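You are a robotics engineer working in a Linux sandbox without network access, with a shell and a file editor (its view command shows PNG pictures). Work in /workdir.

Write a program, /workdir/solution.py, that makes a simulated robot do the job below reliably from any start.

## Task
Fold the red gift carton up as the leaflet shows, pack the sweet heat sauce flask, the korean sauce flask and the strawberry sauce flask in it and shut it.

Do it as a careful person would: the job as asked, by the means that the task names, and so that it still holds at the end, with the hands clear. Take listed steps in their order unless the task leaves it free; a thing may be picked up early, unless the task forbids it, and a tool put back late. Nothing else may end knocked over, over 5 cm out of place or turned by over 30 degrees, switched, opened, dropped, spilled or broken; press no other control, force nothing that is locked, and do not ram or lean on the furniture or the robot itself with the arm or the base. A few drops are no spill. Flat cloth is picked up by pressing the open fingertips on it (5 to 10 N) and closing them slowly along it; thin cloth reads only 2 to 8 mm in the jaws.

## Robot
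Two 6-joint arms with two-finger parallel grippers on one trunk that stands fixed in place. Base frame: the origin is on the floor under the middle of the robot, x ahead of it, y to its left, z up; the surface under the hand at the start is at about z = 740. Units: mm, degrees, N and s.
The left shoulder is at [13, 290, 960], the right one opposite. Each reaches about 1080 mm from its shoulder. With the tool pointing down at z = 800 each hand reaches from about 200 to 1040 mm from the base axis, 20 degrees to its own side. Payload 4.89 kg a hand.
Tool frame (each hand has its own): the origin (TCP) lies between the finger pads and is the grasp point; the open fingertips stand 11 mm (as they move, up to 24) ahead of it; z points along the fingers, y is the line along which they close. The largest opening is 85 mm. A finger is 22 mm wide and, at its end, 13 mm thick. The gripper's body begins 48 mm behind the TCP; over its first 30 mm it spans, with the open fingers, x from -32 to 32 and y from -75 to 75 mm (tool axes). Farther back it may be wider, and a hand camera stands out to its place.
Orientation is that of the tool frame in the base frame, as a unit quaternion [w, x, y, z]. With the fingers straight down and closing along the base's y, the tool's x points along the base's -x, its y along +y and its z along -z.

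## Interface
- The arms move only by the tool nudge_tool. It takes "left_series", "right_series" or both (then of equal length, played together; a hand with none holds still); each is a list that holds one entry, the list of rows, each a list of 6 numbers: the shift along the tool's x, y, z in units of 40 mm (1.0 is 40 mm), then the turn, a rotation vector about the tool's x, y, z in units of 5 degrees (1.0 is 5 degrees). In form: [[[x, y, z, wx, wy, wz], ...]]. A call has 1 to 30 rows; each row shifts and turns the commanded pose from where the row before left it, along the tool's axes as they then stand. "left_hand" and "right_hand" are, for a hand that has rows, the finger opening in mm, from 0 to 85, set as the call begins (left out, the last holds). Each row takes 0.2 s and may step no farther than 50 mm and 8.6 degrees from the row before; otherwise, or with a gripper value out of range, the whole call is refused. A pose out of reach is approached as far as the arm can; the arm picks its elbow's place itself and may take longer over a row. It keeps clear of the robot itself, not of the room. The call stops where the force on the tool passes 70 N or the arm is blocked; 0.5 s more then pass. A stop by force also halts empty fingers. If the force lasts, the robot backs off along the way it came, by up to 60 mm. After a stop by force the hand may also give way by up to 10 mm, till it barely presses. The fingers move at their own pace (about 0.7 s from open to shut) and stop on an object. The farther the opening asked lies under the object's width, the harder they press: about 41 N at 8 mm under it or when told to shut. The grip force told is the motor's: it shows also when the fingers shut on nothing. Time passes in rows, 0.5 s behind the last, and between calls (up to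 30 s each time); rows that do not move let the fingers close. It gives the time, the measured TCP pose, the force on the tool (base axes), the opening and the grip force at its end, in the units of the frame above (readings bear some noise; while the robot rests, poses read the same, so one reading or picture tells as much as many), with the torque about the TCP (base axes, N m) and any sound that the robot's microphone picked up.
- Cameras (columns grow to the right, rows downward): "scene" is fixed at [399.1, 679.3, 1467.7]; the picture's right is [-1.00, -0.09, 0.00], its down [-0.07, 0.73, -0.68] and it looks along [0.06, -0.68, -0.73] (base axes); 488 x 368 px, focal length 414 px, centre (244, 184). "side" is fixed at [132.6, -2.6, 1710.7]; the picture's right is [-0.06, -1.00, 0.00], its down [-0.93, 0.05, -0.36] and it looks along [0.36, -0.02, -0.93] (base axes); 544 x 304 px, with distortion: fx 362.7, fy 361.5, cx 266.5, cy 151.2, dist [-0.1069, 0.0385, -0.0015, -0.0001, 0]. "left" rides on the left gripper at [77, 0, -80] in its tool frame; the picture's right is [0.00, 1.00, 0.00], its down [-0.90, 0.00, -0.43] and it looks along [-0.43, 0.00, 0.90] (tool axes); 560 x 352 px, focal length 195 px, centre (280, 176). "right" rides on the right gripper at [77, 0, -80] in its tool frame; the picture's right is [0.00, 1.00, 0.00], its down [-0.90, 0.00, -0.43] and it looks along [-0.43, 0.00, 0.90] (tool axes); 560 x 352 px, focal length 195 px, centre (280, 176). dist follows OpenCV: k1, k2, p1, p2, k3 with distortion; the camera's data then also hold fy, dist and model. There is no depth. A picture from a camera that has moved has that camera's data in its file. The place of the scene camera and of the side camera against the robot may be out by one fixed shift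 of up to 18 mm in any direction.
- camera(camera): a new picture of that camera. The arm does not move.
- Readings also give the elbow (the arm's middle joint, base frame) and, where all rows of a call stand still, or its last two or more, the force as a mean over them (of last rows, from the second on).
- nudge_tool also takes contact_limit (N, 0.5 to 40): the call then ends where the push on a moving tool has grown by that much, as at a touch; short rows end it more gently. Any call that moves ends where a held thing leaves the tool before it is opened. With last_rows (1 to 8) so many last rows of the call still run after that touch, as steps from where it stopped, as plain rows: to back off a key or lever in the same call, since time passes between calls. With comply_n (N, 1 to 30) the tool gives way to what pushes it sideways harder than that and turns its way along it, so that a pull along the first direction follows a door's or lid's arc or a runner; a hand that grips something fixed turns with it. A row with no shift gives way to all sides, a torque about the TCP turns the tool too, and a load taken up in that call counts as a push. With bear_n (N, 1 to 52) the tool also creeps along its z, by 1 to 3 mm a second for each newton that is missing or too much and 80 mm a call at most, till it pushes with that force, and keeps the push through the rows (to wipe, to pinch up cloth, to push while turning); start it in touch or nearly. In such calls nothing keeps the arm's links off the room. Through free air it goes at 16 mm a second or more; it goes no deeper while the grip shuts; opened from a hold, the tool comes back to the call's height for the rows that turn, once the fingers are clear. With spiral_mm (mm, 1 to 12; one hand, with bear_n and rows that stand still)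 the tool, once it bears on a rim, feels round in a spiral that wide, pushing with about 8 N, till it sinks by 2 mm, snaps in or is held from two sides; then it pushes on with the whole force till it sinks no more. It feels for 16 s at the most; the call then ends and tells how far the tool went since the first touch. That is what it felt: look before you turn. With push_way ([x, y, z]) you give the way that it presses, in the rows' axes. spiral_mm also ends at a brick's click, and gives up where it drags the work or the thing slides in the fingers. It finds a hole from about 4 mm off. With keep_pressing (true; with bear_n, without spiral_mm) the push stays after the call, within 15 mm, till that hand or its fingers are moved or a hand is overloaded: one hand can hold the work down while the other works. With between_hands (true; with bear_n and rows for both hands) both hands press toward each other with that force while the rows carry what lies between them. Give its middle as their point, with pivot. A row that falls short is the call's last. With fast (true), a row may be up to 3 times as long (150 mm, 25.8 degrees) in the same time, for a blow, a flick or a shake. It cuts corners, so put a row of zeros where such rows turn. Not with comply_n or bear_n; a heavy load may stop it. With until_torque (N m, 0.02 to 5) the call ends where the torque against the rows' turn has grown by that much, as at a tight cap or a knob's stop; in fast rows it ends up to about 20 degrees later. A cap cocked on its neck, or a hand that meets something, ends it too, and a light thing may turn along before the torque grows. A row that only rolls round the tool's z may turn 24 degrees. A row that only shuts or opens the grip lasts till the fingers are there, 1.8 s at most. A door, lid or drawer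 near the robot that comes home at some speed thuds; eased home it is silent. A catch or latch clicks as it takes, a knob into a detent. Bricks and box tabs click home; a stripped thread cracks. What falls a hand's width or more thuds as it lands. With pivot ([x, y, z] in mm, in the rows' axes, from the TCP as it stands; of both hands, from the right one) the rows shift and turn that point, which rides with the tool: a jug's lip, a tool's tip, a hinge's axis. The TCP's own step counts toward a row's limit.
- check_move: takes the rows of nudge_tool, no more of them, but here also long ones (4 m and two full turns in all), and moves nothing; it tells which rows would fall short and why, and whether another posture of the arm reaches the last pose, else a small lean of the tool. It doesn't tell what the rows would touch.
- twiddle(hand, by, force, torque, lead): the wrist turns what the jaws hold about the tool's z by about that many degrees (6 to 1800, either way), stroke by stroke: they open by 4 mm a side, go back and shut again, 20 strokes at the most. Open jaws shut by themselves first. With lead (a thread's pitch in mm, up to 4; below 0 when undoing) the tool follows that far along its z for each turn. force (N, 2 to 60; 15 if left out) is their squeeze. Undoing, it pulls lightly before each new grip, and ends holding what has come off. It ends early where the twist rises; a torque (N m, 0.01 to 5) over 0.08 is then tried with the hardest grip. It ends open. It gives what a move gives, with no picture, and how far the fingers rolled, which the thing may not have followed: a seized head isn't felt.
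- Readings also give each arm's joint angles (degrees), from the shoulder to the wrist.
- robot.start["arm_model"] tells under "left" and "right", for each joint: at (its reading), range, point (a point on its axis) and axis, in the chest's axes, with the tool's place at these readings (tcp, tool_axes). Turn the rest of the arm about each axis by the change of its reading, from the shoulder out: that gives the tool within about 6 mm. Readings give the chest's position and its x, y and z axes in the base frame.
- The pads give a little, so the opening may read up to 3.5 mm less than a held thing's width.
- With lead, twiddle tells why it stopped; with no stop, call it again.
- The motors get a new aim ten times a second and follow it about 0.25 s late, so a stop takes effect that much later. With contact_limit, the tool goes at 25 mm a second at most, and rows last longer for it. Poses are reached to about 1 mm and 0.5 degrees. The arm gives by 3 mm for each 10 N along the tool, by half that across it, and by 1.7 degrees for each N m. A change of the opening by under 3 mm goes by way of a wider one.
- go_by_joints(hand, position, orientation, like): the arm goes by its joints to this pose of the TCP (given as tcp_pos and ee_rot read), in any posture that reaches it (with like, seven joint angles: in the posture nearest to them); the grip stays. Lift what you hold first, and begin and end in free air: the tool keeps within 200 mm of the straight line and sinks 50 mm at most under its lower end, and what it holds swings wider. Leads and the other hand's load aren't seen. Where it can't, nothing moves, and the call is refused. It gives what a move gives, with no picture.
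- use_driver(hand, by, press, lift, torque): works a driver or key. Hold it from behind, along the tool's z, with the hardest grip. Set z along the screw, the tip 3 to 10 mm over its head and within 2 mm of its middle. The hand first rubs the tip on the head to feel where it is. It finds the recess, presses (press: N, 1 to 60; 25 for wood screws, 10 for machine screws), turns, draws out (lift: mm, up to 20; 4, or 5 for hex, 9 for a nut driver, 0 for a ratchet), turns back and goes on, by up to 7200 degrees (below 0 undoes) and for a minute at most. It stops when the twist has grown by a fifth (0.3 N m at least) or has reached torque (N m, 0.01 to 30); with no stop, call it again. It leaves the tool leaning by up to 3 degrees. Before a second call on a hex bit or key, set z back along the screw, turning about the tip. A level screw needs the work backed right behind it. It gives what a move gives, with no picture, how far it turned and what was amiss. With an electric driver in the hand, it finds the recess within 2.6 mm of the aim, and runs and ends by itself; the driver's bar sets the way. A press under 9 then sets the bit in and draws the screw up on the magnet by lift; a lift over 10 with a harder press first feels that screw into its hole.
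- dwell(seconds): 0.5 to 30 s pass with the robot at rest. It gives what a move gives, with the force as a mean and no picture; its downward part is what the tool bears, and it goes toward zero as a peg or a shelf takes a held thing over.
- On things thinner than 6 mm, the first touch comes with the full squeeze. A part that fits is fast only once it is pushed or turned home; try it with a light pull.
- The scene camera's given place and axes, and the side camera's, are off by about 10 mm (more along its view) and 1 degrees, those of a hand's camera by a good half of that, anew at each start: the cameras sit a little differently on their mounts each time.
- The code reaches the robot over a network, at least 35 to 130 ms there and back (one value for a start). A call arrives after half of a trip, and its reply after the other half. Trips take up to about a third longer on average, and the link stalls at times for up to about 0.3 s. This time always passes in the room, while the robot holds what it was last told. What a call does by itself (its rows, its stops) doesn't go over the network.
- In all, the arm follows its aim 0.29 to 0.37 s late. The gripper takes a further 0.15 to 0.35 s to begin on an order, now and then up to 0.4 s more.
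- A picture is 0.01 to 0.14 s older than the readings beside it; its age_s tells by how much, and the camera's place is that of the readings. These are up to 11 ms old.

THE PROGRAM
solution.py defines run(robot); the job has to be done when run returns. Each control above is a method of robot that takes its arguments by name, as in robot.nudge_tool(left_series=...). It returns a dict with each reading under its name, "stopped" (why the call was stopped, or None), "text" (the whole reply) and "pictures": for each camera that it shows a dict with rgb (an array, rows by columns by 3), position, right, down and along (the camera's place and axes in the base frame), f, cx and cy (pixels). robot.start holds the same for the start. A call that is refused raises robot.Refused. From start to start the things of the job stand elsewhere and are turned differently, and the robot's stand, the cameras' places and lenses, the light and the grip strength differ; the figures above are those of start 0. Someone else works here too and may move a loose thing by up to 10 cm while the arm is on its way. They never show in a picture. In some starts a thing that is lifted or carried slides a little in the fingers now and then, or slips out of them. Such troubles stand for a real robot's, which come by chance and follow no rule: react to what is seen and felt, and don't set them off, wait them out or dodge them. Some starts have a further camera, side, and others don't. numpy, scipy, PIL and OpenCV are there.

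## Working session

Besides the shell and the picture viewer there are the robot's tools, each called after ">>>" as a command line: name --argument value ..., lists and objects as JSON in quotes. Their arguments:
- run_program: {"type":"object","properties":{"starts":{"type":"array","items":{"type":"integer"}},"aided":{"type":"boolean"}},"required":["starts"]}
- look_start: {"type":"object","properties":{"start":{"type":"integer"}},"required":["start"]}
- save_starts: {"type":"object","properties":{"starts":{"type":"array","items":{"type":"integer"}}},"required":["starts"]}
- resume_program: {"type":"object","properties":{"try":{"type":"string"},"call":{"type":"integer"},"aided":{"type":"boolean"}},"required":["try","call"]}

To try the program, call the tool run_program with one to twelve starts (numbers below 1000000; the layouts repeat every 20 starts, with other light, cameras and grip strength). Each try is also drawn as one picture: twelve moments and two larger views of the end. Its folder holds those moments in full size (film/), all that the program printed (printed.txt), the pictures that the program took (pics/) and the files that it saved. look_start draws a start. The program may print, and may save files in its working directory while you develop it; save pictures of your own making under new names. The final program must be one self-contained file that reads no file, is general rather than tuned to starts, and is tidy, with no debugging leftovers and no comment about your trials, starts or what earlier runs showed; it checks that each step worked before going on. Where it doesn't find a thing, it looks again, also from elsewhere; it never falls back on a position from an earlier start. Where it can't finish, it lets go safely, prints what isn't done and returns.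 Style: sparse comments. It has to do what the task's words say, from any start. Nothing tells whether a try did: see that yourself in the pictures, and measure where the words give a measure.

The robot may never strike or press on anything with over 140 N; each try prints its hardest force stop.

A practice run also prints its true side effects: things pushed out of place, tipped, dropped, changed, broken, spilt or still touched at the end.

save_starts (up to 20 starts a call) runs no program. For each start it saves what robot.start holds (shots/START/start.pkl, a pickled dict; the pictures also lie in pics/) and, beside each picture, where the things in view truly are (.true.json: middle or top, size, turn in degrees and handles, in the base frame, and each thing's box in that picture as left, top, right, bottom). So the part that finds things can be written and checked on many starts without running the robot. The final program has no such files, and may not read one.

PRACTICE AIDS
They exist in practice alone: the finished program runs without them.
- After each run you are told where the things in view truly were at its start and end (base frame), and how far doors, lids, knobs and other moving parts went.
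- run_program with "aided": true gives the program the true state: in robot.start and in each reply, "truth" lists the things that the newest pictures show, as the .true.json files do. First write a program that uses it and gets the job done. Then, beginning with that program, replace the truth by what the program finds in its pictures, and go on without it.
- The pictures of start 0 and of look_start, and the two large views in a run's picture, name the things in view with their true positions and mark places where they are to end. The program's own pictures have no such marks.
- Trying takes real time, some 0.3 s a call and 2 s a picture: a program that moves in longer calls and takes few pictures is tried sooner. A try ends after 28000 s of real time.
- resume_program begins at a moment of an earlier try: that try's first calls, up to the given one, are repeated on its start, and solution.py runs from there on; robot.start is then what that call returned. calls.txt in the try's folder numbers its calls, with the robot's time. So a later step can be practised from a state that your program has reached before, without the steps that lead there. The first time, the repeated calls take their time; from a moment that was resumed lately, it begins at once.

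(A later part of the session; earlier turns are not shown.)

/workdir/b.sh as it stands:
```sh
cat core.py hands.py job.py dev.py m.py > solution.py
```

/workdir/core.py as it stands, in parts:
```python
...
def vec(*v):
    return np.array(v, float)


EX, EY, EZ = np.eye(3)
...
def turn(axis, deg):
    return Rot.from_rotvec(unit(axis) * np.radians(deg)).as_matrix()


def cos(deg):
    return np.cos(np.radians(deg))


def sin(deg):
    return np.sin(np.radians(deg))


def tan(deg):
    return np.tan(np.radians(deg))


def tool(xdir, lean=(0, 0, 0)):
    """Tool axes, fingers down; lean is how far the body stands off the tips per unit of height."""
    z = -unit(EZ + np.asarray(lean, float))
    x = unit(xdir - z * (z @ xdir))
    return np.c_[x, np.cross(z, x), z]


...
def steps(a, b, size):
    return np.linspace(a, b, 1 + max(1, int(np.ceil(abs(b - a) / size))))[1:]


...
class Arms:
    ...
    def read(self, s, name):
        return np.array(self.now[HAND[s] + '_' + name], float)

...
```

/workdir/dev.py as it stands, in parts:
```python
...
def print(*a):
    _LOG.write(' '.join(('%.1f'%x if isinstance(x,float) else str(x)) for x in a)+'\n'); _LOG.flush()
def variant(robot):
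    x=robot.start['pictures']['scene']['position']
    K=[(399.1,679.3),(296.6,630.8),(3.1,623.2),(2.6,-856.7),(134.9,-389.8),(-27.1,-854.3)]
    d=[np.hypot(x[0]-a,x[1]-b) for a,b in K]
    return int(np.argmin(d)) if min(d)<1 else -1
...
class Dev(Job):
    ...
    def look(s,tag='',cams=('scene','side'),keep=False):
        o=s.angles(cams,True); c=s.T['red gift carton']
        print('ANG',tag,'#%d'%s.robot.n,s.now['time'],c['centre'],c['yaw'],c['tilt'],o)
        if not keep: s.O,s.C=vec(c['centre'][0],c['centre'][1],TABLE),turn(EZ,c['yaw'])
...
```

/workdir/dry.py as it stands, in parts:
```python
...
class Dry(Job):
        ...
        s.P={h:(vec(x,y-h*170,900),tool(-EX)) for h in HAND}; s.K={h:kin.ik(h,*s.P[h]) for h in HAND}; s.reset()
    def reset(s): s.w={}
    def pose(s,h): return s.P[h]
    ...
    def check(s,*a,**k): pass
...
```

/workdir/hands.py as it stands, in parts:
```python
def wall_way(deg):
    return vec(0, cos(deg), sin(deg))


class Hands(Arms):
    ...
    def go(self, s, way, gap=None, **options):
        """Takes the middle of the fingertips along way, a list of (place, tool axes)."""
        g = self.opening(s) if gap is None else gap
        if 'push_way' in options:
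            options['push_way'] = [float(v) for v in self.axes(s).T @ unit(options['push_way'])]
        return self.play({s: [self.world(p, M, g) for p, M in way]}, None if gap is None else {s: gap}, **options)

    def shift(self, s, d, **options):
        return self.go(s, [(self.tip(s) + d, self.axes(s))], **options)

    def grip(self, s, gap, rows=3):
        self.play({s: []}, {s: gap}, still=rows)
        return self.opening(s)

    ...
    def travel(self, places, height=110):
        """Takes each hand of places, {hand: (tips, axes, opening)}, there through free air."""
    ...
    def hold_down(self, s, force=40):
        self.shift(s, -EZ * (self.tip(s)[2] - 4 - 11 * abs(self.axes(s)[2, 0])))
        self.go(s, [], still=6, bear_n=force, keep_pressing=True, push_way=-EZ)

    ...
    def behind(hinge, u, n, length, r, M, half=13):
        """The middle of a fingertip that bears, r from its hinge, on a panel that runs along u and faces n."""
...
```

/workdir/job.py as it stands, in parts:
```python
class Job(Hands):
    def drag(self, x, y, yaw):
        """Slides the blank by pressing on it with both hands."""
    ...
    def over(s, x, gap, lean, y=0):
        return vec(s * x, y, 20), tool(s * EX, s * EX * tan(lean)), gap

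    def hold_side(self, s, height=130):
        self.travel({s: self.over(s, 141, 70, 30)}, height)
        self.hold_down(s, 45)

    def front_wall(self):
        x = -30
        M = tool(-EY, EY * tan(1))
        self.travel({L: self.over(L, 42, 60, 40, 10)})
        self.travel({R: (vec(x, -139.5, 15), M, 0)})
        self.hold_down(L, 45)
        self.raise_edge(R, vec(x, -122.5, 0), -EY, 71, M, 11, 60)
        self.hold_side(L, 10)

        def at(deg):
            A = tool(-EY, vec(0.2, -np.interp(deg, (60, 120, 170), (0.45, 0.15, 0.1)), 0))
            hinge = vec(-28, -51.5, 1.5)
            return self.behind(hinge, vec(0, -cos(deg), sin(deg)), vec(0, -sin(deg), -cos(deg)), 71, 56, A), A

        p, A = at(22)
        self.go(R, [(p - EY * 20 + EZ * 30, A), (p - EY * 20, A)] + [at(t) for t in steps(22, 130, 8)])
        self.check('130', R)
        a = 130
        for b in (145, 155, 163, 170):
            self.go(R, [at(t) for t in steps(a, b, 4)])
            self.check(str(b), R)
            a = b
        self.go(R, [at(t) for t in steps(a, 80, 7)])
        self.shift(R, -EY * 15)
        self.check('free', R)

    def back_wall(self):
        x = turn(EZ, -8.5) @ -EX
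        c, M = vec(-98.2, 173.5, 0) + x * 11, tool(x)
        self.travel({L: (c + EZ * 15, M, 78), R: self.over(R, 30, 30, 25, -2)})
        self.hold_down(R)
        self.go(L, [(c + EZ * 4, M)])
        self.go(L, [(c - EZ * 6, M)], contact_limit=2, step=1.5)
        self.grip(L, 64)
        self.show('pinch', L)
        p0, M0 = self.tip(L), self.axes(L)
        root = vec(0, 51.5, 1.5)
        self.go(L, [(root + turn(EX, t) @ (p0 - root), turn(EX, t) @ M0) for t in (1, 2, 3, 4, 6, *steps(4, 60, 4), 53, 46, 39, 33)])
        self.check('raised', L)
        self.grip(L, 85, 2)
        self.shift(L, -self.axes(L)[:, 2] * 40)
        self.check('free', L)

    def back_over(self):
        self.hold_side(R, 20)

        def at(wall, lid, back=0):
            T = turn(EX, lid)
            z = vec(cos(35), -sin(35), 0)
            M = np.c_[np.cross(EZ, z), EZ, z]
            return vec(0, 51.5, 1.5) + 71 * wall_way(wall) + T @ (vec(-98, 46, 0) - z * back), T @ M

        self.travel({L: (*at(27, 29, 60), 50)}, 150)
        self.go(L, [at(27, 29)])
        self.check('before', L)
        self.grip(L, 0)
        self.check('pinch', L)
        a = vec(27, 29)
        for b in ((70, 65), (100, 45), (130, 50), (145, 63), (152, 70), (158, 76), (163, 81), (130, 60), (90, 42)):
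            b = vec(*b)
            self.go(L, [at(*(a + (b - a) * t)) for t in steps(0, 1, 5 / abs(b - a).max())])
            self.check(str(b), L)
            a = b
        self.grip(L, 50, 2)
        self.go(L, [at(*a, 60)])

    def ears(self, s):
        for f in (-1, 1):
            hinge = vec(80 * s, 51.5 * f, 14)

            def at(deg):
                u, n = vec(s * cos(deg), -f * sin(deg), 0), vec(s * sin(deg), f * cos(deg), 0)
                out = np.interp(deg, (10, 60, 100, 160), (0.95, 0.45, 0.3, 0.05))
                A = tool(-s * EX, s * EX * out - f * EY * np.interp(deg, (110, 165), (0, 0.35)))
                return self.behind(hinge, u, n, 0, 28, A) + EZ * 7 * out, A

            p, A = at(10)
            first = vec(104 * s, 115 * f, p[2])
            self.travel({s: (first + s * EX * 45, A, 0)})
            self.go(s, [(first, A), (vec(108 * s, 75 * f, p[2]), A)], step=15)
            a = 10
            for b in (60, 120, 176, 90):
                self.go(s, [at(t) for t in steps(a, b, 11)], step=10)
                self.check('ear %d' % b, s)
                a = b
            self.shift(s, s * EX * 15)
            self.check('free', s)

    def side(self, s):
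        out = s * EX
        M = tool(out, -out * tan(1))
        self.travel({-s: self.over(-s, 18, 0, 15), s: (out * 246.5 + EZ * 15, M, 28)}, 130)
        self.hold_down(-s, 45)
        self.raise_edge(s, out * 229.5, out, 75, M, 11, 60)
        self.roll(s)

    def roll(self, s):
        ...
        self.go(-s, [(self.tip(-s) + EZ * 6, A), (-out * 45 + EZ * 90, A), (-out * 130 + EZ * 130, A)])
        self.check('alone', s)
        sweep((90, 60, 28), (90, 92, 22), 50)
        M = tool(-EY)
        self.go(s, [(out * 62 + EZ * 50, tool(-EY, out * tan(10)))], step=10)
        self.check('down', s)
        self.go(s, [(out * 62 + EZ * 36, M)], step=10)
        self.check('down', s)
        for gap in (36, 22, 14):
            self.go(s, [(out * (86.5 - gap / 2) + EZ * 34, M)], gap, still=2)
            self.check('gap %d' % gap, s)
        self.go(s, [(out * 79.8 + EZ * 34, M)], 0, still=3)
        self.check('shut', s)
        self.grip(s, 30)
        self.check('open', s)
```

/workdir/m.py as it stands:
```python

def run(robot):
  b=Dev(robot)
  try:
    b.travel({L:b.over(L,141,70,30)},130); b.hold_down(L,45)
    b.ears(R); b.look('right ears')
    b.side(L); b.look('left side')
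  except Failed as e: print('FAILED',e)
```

View /workdir/runs/025_start0/film.png

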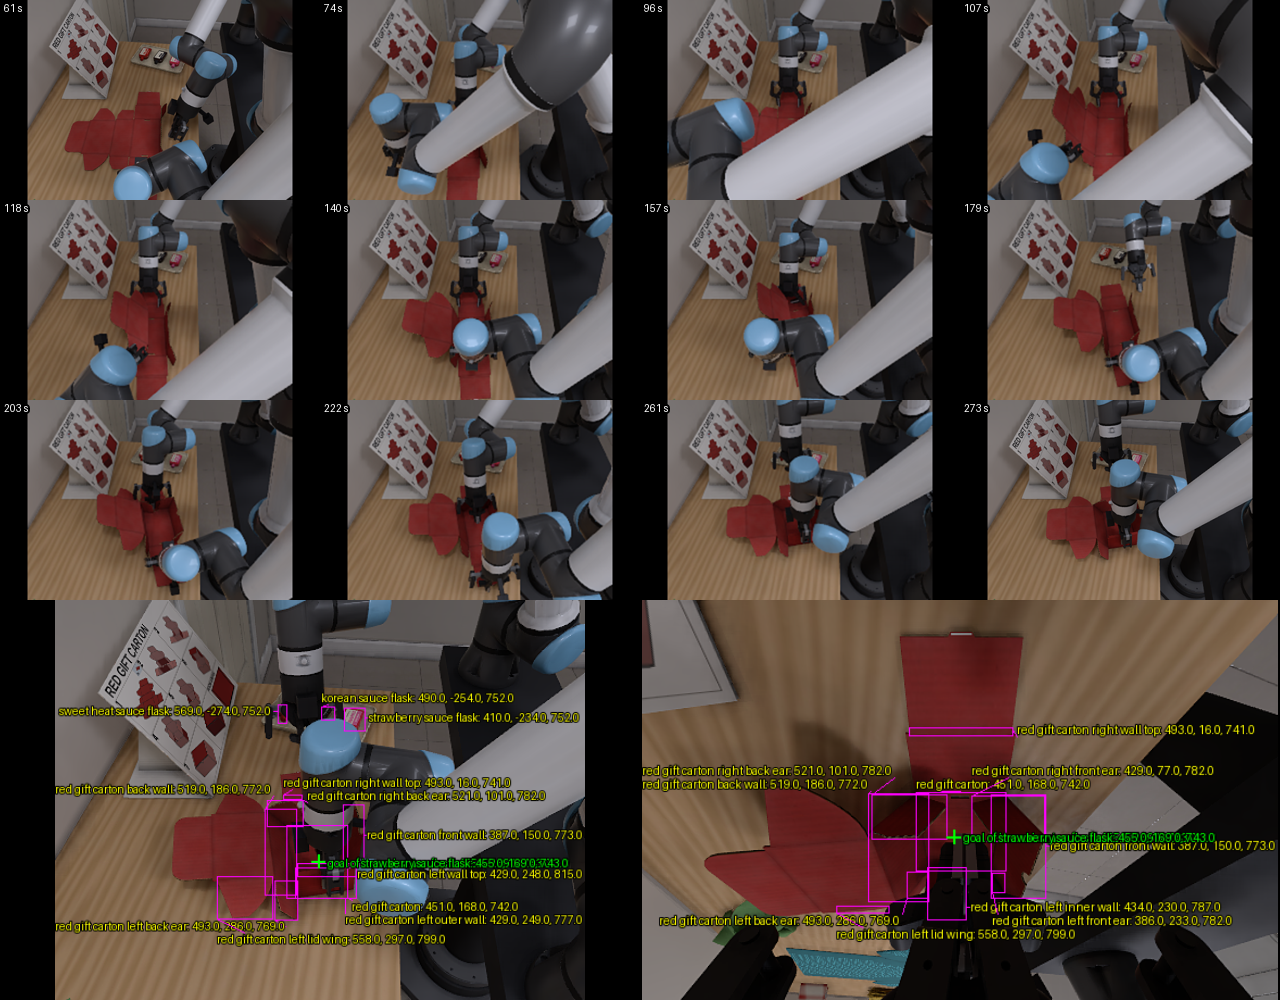

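```bash
cd /workdir
python3 - <<'E'
j=open('job.py').read()
a=j.index("    def hold_side"); b=j.index("    def front_wall")
j=j[:a]+'''    def hold_side(self, s, height=130):
        tip, M, gap = self.over(s, 141, 70, 30)
        self.travel({s: (tip, M, min(gap, self.gap[s]))}, height)
        self.go(s, [(tip, M)], gap, still=2)
        self.hold_down(s, 45)

'''+j[b:]
a=j.index("        self.go(R, [(p - EY * 20 + EZ * 30, A)"); b=j.index("    def back_wall")
j=j[:a]+'''        self.go(R, [(p - EY * 20 + EZ * 30, A), (p - EY * 20, A)] + [at(t) for t in steps(22, 126, 8)])
        self.check('126', R)
        M = tool(-EY)

        def on_edge(deg):
            return vec(-28, -51.5 - 71 * cos(deg), 3 + 71 * sin(deg)), M

        self.go(R, [on_edge(t) for t in (133, 138, 143, 148, 153)], step=8)
        self.check('153', R)
        for _ in range(self.again):
            self.go(R, [], still=8, bear_n=self.hard)
            self.check('pressed', R)
            if self.hold:
                self.go(R, [], still=self.hold, bear_n=self.hard)
                self.check('held', R)
            self.go(R, [on_edge(t) for t in (150, 143, 138, 133)], step=8)
            if _ < self.again - 1:
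                self.go(R, [on_edge(t) for t in (138, 143, 148, 153)], step=8)
        self.go(R, [at(t) for t in steps(126, 78, 7)])
        self.shift(R, -EY * 15)
        self.check('free', R)

'''+j[b:]
j=j.replace("R: self.over(R, 30, 30, 25, -2)}","R: self.over(R, 30, 0, 25, 0)}")
j=j.replace("*steps(4, 60, 4), 53, 46, 39, 33)","*steps(6, 66, 4), 59, 52, 45, 38, 33)")
a=j.index("    def back_over"); b=j.index("    def ears")
j=j[:a]+'''    def back_over(self):
        self.hold_side(R, 20)
        self.check('held', R)

        def at(wall, lid, back=0, tilt=0):
            T = turn(EX, lid)
            z = vec(cos(35), -sin(35), 0)
            M = turn(EY, tilt) @ np.c_[np.cross(EZ, z), EZ, z]
            return vec(0, 51.5, 1.5) + 71 * wall_way(wall) + T @ (vec(-86, 42, 0) - M[:, 2] * back), T @ M

        self.travel({L: (*at(22, 23, 70, 8), 52)}, 150)
        self.go(L, [at(22, 23, 0, 8)])
        self.check('before', L)
        self.grip(L, 0)
        self.check('pinch', L)
        a = vec(22, 23)
        for b in ((70, 65), (100, 45), (130, 50), (145, 63), (152, 70), (158, 76), (163, 81), (167, 85), (130, 60), (88, 42)):
            b = vec(*b)
            self.go(L, [at(*(a + (b - a) * t)) for t in steps(0, 1, 5 / abs(b - a).max())])
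            self.check(str(b), L)
            a = b
        self.grip(L, 50, 2)
        self.go(L, [at(*a, 70)])

'''+j[b:]
j=j.replace("for b in (60, 120, 176, 90):","for b in (135, 65):")
a=j.index("        for gap in (36, 22, 14):")
j=j[:a]+'''        for gap in (36, 22, 14):
            self.go(s, [(out * (86.5 - gap / 2) + EZ * 34, M)], gap, still=2)
        self.check('gap 14', s)
        M = tool(-EY, EY * tan(12))
        self.go(s, [(out * 79.8 + EZ * 22 - EY * 5, M)], 11, still=2, step=5)
        self.check('gap 11', s)
        self.go(s, [(out * 79.8 + EZ * 5 - EY * 5, M)], step=3, contact_limit=15)
        self.check('deep', s)
        self.go(s, [], still=8, bear_n=35, keep_pressing=True, push_way=-EZ)
        self.check('pressed', s)
        A = tool(-EY, -EY * tan(25) - out * 0.3)
        hinge = vec(0, -51.5, 1.5) - out * 25
        push = lambda deg: (self.behind(hinge, vec(0, -cos(deg), sin(deg)), vec(0, -sin(deg), -cos(deg)), 71, 58, A), A)
        self.travel({-s: (*push(60), 0)}, 130)
        for deg in (80, 86, 90, 93):
            self.go(-s, [push(deg)], step=5)
            self.check('front %d' % deg, -s, ('left', 'right'))
        self.grip(s, 0)
        self.check('shut', s)
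        self.go(s, [], still=8, bear_n=50, push_way=-EZ)
        self.check('pressed', s)
        self.go(-s, [push(65)], step=10)
        self.grip(s, 30)
        self.shift(s, EZ * 110)
        self.check('open', s)
'''
open('job.py','w').write(j)
open('m.py','w').write('''
def run(robot):
  b=Dev(robot); v=variant(robot)
  b.hard,b.hold,b.again={0:(45,0,1),1:(45,30,1),2:(45,0,3),3:(52,10,1)}.get(v,(45,0,1))
  print('variant',v,b.hard,b.hold,b.again)
  try:
    b.drag(495,230,-88); b.look('drag')
    b.front_wall(); b.look('front')
    b.back_wall(); b.look('back')
    b.back_over(); b.look('over')
    b.ears(L); b.hold_side(L); b.look('left ears')
    b.ears(R); b.look('right ears')
    b.side(L); b.look('left side')
  except Failed as e: print('FAILED',e)
''')
d=open('dry.py').read()
d=d.replace("    def reset(s)","    hard,hold,again=45,0,1\n    def reset(s)")
open('dry.py','w').write(d)
E
./b.sh; python3 dry.py 'front_wall();back_wall();back_over();ears(L);hold_side(L);ears(R);side(L)' '[(489,213,-87),(560,130,-80),(480,370,-80)]'
```

```text
(489, 213, -87)
  front_wall 
  back_wall( 
  back_over( low 12 lknuck@-102,165,51
  ears(L)    
  hold_side( 
  ears(R)    
  side(L)    
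(560, 130, -80)
  front_wall 
  back_wall( 
  back_over( low 12 lknuck@-102,165,51
  ears(L)    
  hold_side( 
  ears(R)    
  side(L)    
(480, 370, -80)
  front_wall reach -1 r@-27,11,59  jump -27 r@-25,-21,76
  back_wall( 
  back_over( low 12 lknuck@-102,165,51
  ears(L)    
  hold_side( 
  ears(R)    
  side(L)    
```

```bash
cd /workdir && python3 - <<'E'
j=open('job.py').read()
j=j.replace('''        M = tool(-EY)

        def on_edge(deg):
            return vec(-28, -51.5 - 71 * cos(deg), 3 + 71 * sin(deg)), M
''','''        M = tool(-EY, EX * 0.2)

        def on_edge(deg):
            return vec(-34, -51.5 - 71 * cos(deg), 5.5 + 71 * sin(deg)), M
''').replace("still=8, bear_n=self.hard)","still=8, bear_n=self.hard, push_way=-EZ)").replace("still=self.hold, bear_n=self.hard)","still=self.hold, bear_n=self.hard, push_way=-EZ)")
open('job.py','w').write(j)
E
./b.sh; python3 dry.py 'front_wall()' '[(489,213,-87),(560,130,-80),(480,370,-80)]'
```

```text
(489, 213, -87)
  front_wall 
(560, 130, -80)
  front_wall 
(480, 370, -80)
  front_wall 
```

>>> run_program --starts '[0,20,40,60]' --aided true

```text
start 0: the program ran to its end; ended at 291 s after 200 calls; force stops 0; side effects: gift box left side is still touched; gift box left inner is still touched; picture: runs/026_start0/film.png
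truly, at the start (base frame, mm): red gift carton middle [472.0, 132.0, 741.0], turned -77.0 degrees; sweet heat sauce flask middle [569.0, -274.0, 752.0], turned 79.0 degrees; red gift carton inside top [476.0, 133.0, 743.0], turned -77.0 degrees; korean sauce flask middle [490.0, -254.0, 752.0], turned 72.0 degrees; strawberry sauce flask middle [410.0, -234.0, 752.0], turned 78.0 degrees; gift carton leaflet middle [803.0, -158.0, 873.0], turned -85.0 degrees; red gift carton right back ear middle [578.0, 52.0, 741.0], turned to 0.0 degrees (shut 90.0, open 0.0); red gift carton back wall middle [557.0, 152.0, 741.0], turned to -0.0 degrees (shut 90.0, open 0.0); red gift carton right outer wall middle [499.0, 16.0, 741.0], turned to 0.0 degrees (shut 90.0, open 0.0); red gift carton right lid wing middle [661.0, 76.0, 741.0], turned to 0.0 degrees (shut 90.0, open 0.0); red gift carton lid middle [640.0, 171.0, 741.0], turned to -0.0 degrees (shut 90.0, open 0.0); cream flask tray middle [489.0, -257.0, 747.0], turned 76.0 degrees; red gift carton right wall top middle [507.0, -21.0, 741.0], turned to -0.0 degrees (shut 90.0, open 0.0); red gift carton left back ear middle [532.0, 252.0, 741.0], turned to 0.0 degrees (shut 90.0, open 0.0); red gift carton right inner wall middle [516.0, -58.0, 741.0], turned to -0.0 degrees (shut 90.0, open 0.0); red gift carton right front ear middle [412.0, 13.0, 741.0], turned to -0.0 degrees (shut 90.0, open 0.0)
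truly, at the end (base frame, mm): red gift carton middle [481.0, 233.0, 808.0], turned -87.0 degrees; sweet heat sauce flask middle [569.0, -274.0, 752.0], turned 79.0 degrees; red gift carton inside top [485.0, 234.0, 807.0], turned -87.0 degrees; korean sauce flask middle [490.0, -254.0, 752.0], turned 72.0 degrees; strawberry sauce flask middle [410.0, -234.0, 752.0], turned 78.0 degrees; red gift carton left inner wall middle [507.0, 295.0, 851.0], turned to 105.0 degrees (shut 90.0, open 0.0); red gift carton left outer wall middle [501.0, 313.0, 849.0], turned to 89.0 degrees (shut 90.0, open 0.0); red gift carton left front ear middle [474.0, 302.0, 879.0], turned to 89.0 degrees (shut 90.0, open 0.0); red gift carton left wall top middle [527.0, 307.0, 875.0], turned to 54.2 degrees (shut 90.0, open 0.0); red gift carton left back ear middle [536.0, 316.0, 821.0], turned to 89.0 degrees (shut 90.0, open 0.0); red gift carton front wall middle [459.0, 220.0, 875.0], turned to 70.8 degrees (shut 90.0, open 0.0); red gift carton right front ear middle [483.0, 136.0, 849.0], turned to 67.2 degrees (shut 90.0, open 0.0); red gift carton right outer wall middle [489.0, 116.0, 788.0], turned to 1.8 degrees (shut 90.0, open 0.0); red gift carton back wall middle [551.0, 242.0, 787.0], turned to 66.5 degrees (shut 90.0, open 0.0); red gift carton right wall top middle [492.0, 78.0, 782.0], turned to 0.7 degrees (shut 90.0, open 0.0); red gift carton right back ear middle [547.0, 149.0, 789.0], turned to 64.3 degrees (shut 90.0, open 0.0)
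truly, parts that move: red gift carton right back ear turns from 90 (shut) to 0 (open) degrees: 0 at the start, -76.1 to 127.4 on the way, 64.3 at the end; red gift carton back wall turns from 90 (shut) to 0 (open) degrees: -0 at the start, -0 to 126.7 on the way, 66.5 at the end; red gift carton right outer wall turns from 90 (shut) to 0 (open) degrees: 0 at the start, -3.5 to 1.8 on the way, 1.8 at the end; red gift carton right lid wing turns from 90 (shut) to 0 (open) degrees: 0 at the start, 0 to 0 on the way, 0 at the end; red gift carton lid turns from 90 (shut) to 0 (open) degrees: -0 at the start, -78.9 to 5.7 on the way, -42.4 at the end; red gift carton right wall top turns from 90 (shut) to 0 (open) degrees: -0 at the start, -0 to 4.2 on the way, 0.7 at the end; red gift carton left back ear turns from 90 (shut) to 0 (open) degrees: 0 at the start, -76.1 to 127.4 on the way, 89 at the end; red gift carton right inner wall turns from 90 (shut) to 0 (open) degrees: -0 at the start, -0.1 to -0 on the way, -0.1 at the end

start 20: the program ran to its end; ended at 292 s after 202 calls; force stops 0; side effects: none; picture: runs/026_start20/film.png
truly, at the start (base frame, mm): red gift carton middle [472.0, 133.0, 741.0], turned -77.0 degrees; sweet heat sauce flask middle [569.0, -274.0, 752.0], turned 79.0 degrees; red gift carton inside top [475.0, 133.0, 743.0], turned -77.0 degrees; korean sauce flask middle [490.0, -254.0, 752.0], turned 72.0 degrees; strawberry sauce flask middle [410.0, -233.0, 752.0], turned 78.0 degrees; gift carton leaflet middle [803.0, -158.0, 873.0], turned -85.0 degrees; red gift carton lid middle [640.0, 172.0, 741.0], turned to -0.0 degrees (shut 90.0, open 0.0); red gift carton right lid wing middle [661.0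, 76.0, 741.0], turned to 0.0 degrees (shut 90.0, open 0.0); red gift carton back wall middle [556.0, 152.0, 741.0], turned to -0.0 degrees (shut 90.0, open 0.0); red gift carton tuck flap middle [719.0, 190.0, 741.0], turned to -0.0 degrees (shut 90.0, open 0.0); red gift carton right back ear middle [578.0, 52.0, 741.0], turned to 0.0 degrees (shut 90.0, open 0.0); red gift carton left lid wing middle [617.0, 267.0, 741.0], turned to 0.0 degrees (shut 90.0, open 0.0); red gift carton left back ear middle [532.0, 252.0, 741.0], turned to 0.0 degrees (shut 90.0, open 0.0); cream flask tray middle [489.0, -256.0, 747.0], turned 76.0 degrees; red gift carton right outer wall middle [499.0, 17.0, 741.0], turned to 0.0 degrees (shut 90.0, open 0.0); red gift carton right wall top middle [507.0, -21.0, 741.0], turned to -0.0 degrees (shut 90.0, open 0.0)
truly, at the end (base frame, mm): red gift carton middle [503.0, 228.0, 742.0], turned -83.0 degrees; sweet heat sauce flask middle [569.0, -274.0, 752.0], turned 79.0 degrees; red gift carton inside top [507.0, 228.0, 743.0], turned -83.0 degrees; korean sauce flask middle [490.0, -254.0, 752.0], turned 72.0 degrees; strawberry sauce flask middle [410.0, -233.0, 752.0], turned 78.0 degrees; red gift carton front wall middle [453.0, 222.0, 777.0], turned to 91.9 degrees (shut 90.0, open 0.0); red gift carton right front ear middle [479.0, 128.0, 775.0], turned to 43.4 degrees (shut 90.0, open 0.0); red gift carton left back ear middle [534.0, 325.0, 779.0], turned to 55.0 degrees (shut 90.0, open 0.0); red gift carton left front ear middle [458.0, 319.0, 775.0], turned to 46.0 degrees (shut 90.0, open 0.0); red gift carton left lid wing middle [599.0, 338.0, 840.0], turned to 0.5 degrees (shut 90.0, open 0.0); red gift carton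 back wall middle [563.0, 235.0, 776.0], turned to 75.5 degrees (shut 90.0, open 0.0); red gift carton left outer wall middle [489.0, 346.0, 743.0], turned to 2.1 degrees (shut 90.0, open 0.0); red gift carton lid middle [611.0, 240.0, 840.0], turned to -38.4 degrees (shut 90.0, open 0.0); red gift carton right outer wall middle [517.0, 109.0, 742.0], turned to -0.0 degrees (shut 90.0, open 0.0); red gift carton left wall top middle [484.0, 384.0, 744.0], turned to -0.9 degrees (shut 90.0, open 0.0); red gift carton right back ear middle [555.0, 140.0, 779.0], turned to 54.8 degrees (shut 90.0, open 0.0)
truly, parts that move: red gift carton lid turns from 90 (shut) to 0 (open) degrees: -0 at the start, -78.2 to 5.4 on the way, -38.4 at the end; red gift carton right lid wing turns from 90 (shut) to 0 (open) degrees: 0 at the start, 0 to 0 on the way, 0 at the end; red gift carton back wall turns from 90 (shut) to 0 (open) degrees: -0 at the start, -0 to 144.4 on the way, 75.5 at the end; red gift carton tuck flap turns from 90 (shut) to 0 (open) degrees: -0 at the start, -0 to -0 on the way, -0 at the end; red gift carton right back ear turns from 90 (shut) to 0 (open) degrees: 0 at the start, -40 to 108.8 on the way, 54.8 at the end; red gift carton left lid wing turns from 90 (shut) to 0 (open) degrees: 0 at the start, -3 to 7.6 on the way, 0.5 at the end; red gift carton left back ear turns from 90 (shut) to 0 (open) degrees: 0 at the start, -40 to 110.1 on the way, 55 at the end; red gift carton right outer wall turns from 90 (shut) to 0 (open) degrees: 0 at the start, -4.8 to 2 on the way, -0 at the end

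start 40: the program ran to its end; ended at 287 s after 207 calls; force stops 0; side effects: gift box left side is still touched; gift box left inner is still touched; picture: runs/026_start40/film.png
truly, at the start (base frame, mm): red gift carton middle [472.0, 132.0, 741.0], turned -77.0 degrees; sweet heat sauce flask middle [569.0, -274.0, 752.0], turned 79.0 degrees; red gift carton inside top [476.0, 133.0, 743.0], turned -77.0 degrees; korean sauce flask middle [490.0, -254.0, 752.0], turned 72.0 degrees; strawberry sauce flask middle [410.0, -234.0, 752.0], turned 78.0 degrees; cream flask tray middle [489.0, -257.0, 747.0], turned 76.0 degrees; red gift carton back wall middle [557.0, 152.0, 741.0], turned to -0.0 degrees (shut 90.0, open 0.0); red gift carton left back ear middle [532.0, 252.0, 741.0], turned to 0.0 degrees (shut 90.0, open 0.0); red gift carton lid middle [640.0, 171.0, 741.0], turned to -0.0 degrees (shut 90.0, open 0.0); red gift carton right back ear middle [578.0, 52.0, 741.0], turned to 0.0 degrees (shut 90.0, open 0.0); red gift carton left outer wall middle [445.0, 248.0, 741.0], turned to 0.0 degrees (shut 90.0, open 0.0); red gift carton left lid wing middle [617.0, 267.0, 741.0], turned to 0.0 degrees (shut 90.0, open 0.0); red gift carton right outer wall middle [499.0, 16.0, 741.0], turned to 0.0 degrees (shut 90.0, open 0.0); red gift carton right lid wing middle [661.0, 76.0, 741.0], turned to 0.0 degrees (shut 90.0, open 0.0); red gift carton front wall middle [387.0, 113.0, 741.0], turned to -0.0 degrees (shut 90.0, open 0.0); red gift carton left wall top middle [436.0, 286.0, 741.0], turned to -0.0 degrees (shut 90.0, open 0.0)
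truly, at the end (base frame, mm): red gift carton middle [485.0, 234.0, 808.0], turned -87.0 degrees; sweet heat sauce flask middle [569.0, -274.0, 752.0], turned 79.0 degrees; red gift carton inside top [489.0, 235.0, 806.0], turned -87.0 degrees; korean sauce flask middle [490.0, -254.0, 752.0], turned 72.0 degrees; strawberry sauce flask middle [410.0, -234.0, 752.0], turned 78.0 degrees; red gift carton left front ear middle [481.0, 304.0, 873.0], turned to 89.3 degrees (shut 90.0, open 0.0); red gift carton left inner wall middle [512.0, 295.0, 850.0], turned to 113.2 degrees (shut 90.0, open 0.0); red gift carton left outer wall middle [506.0, 313.0, 847.0], turned to 89.5 degrees (shut 90.0, open 0.0); red gift carton left wall top middle [532.0, 308.0, 874.0], turned to 45.1 degrees (shut 90.0, open 0.0); red gift carton left back ear middle [542.0, 316.0, 819.0], turned to 89.2 degrees (shut 90.0, open 0.0); red gift carton front wall middle [466.0, 222.0, 872.0], turned to 77.3 degrees (shut 90.0, open 0.0); red gift carton right front ear middle [486.0, 135.0, 846.0], turned to 59.1 degrees (shut 90.0, open 0.0); red gift carton right outer wall middle [491.0, 117.0, 788.0], turned to 1.4 degrees (shut 90.0, open 0.0); red gift carton back wall middle [555.0, 241.0, 785.0], turned to 65.0 degrees (shut 90.0, open 0.0); red gift carton right wall top middle [493.0, 79.0, 782.0], turned to 0.6 degrees (shut 90.0, open 0.0); red gift carton right back ear middle [551.0, 147.0, 787.0], turned to 56.5 degrees (shut 90.0, open 0.0)
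truly, parts that move: red gift carton back wall turns from 90 (shut) to 0 (open) degrees: -0 at the start, -0 to 94.1 on the way, 65 at the end; red gift carton left back ear turns from 90 (shut) to 0 (open) degrees: 0 at the start, -71.8 to 120 on the way, 89.2 at the end; red gift carton lid turns from 90 (shut) to 0 (open) degrees: -0 at the start, -77.8 to 5.7 on the way, -41.7 at the end; red gift carton right back ear turns from 90 (shut) to 0 (open) degrees: 0 at the start, -71.8 to 114.7 on the way, 56.5 at the end; red gift carton left outer wall turns from 90 (shut) to 0 (open) degrees: 0 at the start, -0.2 to 95.7 on the way, 89.5 at the end; red gift carton left lid wing turns from 90 (shut) to 0 (open) degrees: 0 at the start, -2 to 7.8 on the way, -0.2 at the end; red gift carton right outer wall turns from 90 (shut) to 0 (open) degrees: 0 at the start, -5 to 1.4 on the way, 1.4 at the end; red gift carton right lid wing turns from 90 (shut) to 0 (open) degrees: 0 at the start, 0 to 0 on the way, 0 at the end

start 60: the program ran to its end; ended at 292 s after 203 calls; force stops 0; side effects: gift box left side is still touched; gift box left inner is still touched; picture: runs/026_start60/film.png
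truly, at the start (base frame, mm): red gift carton middle [472.0, 133.0, 741.0], turned -77.0 degrees; sweet heat sauce flask middle [569.0, -274.0, 752.0], turned 79.0 degrees; red gift carton inside top [475.0, 133.0, 743.0], turned -77.0 degrees; korean sauce flask middle [490.0, -254.0, 752.0], turned 72.0 degrees; strawberry sauce flask middle [410.0, -233.0, 752.0], turned 78.0 degrees; red gift carton tuck flap middle [719.0, 190.0, 741.0], turned to -0.0 degrees (shut 90.0, open 0.0); red gift carton lid middle [640.0, 172.0, 741.0], turned to -0.0 degrees (shut 90.0, open 0.0); red gift carton left lid wing middle [617.0, 267.0, 741.0], turned to 0.0 degrees (shut 90.0, open 0.0); red gift carton right lid wing middle [661.0, 76.0, 741.0], turned to 0.0 degrees (shut 90.0, open 0.0); red gift carton back wall middle [556.0, 152.0, 741.0], turned to -0.0 degrees (shut 90.0, open 0.0); red gift carton left back ear middle [532.0, 252.0, 741.0], turned to 0.0 degrees (shut 90.0, open 0.0); red gift carton right back ear middle [578.0, 52.0, 741.0], turned to 0.0 degrees (shut 90.0, open 0.0); gift carton leaflet middle [803.0, -158.0, 873.0], turned -85.0 degrees; red gift carton left outer wall middle [445.0, 248.0, 741.0], turned to 0.0 degrees (shut 90.0, open 0.0); cream flask tray middle [489.0, -256.0, 747.0], turned 76.0 degrees; red gift carton right outer wall middle [499.0, 17.0, 741.0], turned to 0.0 degrees (shut 90.0, open 0.0)
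truly, at the end (base frame, mm): red gift carton middle [474.0, 233.0, 806.0], turned -86.0 degrees; sweet heat sauce flask middle [569.0, -274.0, 752.0], turned 79.0 degrees; red gift carton inside top [478.0, 234.0, 805.0], turned -86.0 degrees; korean sauce flask middle [490.0, -254.0, 752.0], turned 72.0 degrees; strawberry sauce flask middle [410.0, -233.0, 752.0], turned 78.0 degrees; red gift carton left front ear middle [472.0, 304.0, 871.0], turned to 89.3 degrees (shut 90.0, open 0.0); red gift carton left inner wall middle [502.0, 295.0, 846.0], turned to 112.1 degrees (shut 90.0, open 0.0); red gift carton left outer wall middle [494.0, 314.0, 844.0], turned to 89.4 degrees (shut 90.0, open 0.0); red gift carton left wall top middle [522.0, 309.0, 869.0], turned to 45.2 degrees (shut 90.0, open 0.0); red gift carton left back ear middle [528.0, 317.0, 814.0], turned to 89.2 degrees (shut 90.0, open 0.0); red gift carton front wall middle [459.0, 222.0, 872.0], turned to 77.8 degrees (shut 90.0, open 0.0); red gift carton right front ear middle [481.0, 132.0, 846.0], turned to 54.2 degrees (shut 90.0, open 0.0); red gift carton right outer wall middle [483.0, 116.0, 788.0], turned to 1.3 degrees (shut 90.0, open 0.0); red gift carton back wall middle [543.0, 242.0, 781.0], turned to 66.0 degrees (shut 90.0, open 0.0); red gift carton right wall top middle [487.0, 77.0, 783.0], turned to 0.6 degrees (shut 90.0, open 0.0); red gift carton right back ear middle [542.0, 147.0, 783.0], turned to 54.4 degrees (shut 90.0, open 0.0)
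truly, parts that move: red gift carton tuck flap turns from 90 (shut) to 0 (open) degrees: -0 at the start, -0 to 0.1 on the way, 0.1 at the end; red gift carton lid turns from 90 (shut) to 0 (open) degrees: -0 at the start, -78.5 to 4.7 on the way, -37.6 at the end; red gift carton left lid wing turns from 90 (shut) to 0 (open) degrees: 0 at the start, -5 to 7.7 on the way, -0.7 at the end; red gift carton right lid wing turns from 90 (shut) to 0 (open) degrees: 0 at the start, 0 to 0 on the way, 0 at the end; red gift carton back wall turns from 90 (shut) to 0 (open) degrees: -0 at the start, -0 to 87.7 on the way, 66 at the end; red gift carton left back ear turns from 90 (shut) to 0 (open) degrees: 0 at the start, -28.3 to 123.5 on the way, 89.2 at the end; red gift carton right back ear turns from 90 (shut) to 0 (open) degrees: 0 at the start, -28.3 to 109.3 on the way, 54.4 at the end; red gift carton left outer wall turns from 90 (shut) to 0 (open) degrees: 0 at the start, -0.2 to 95.3 on the way, 89.4 at the end
```

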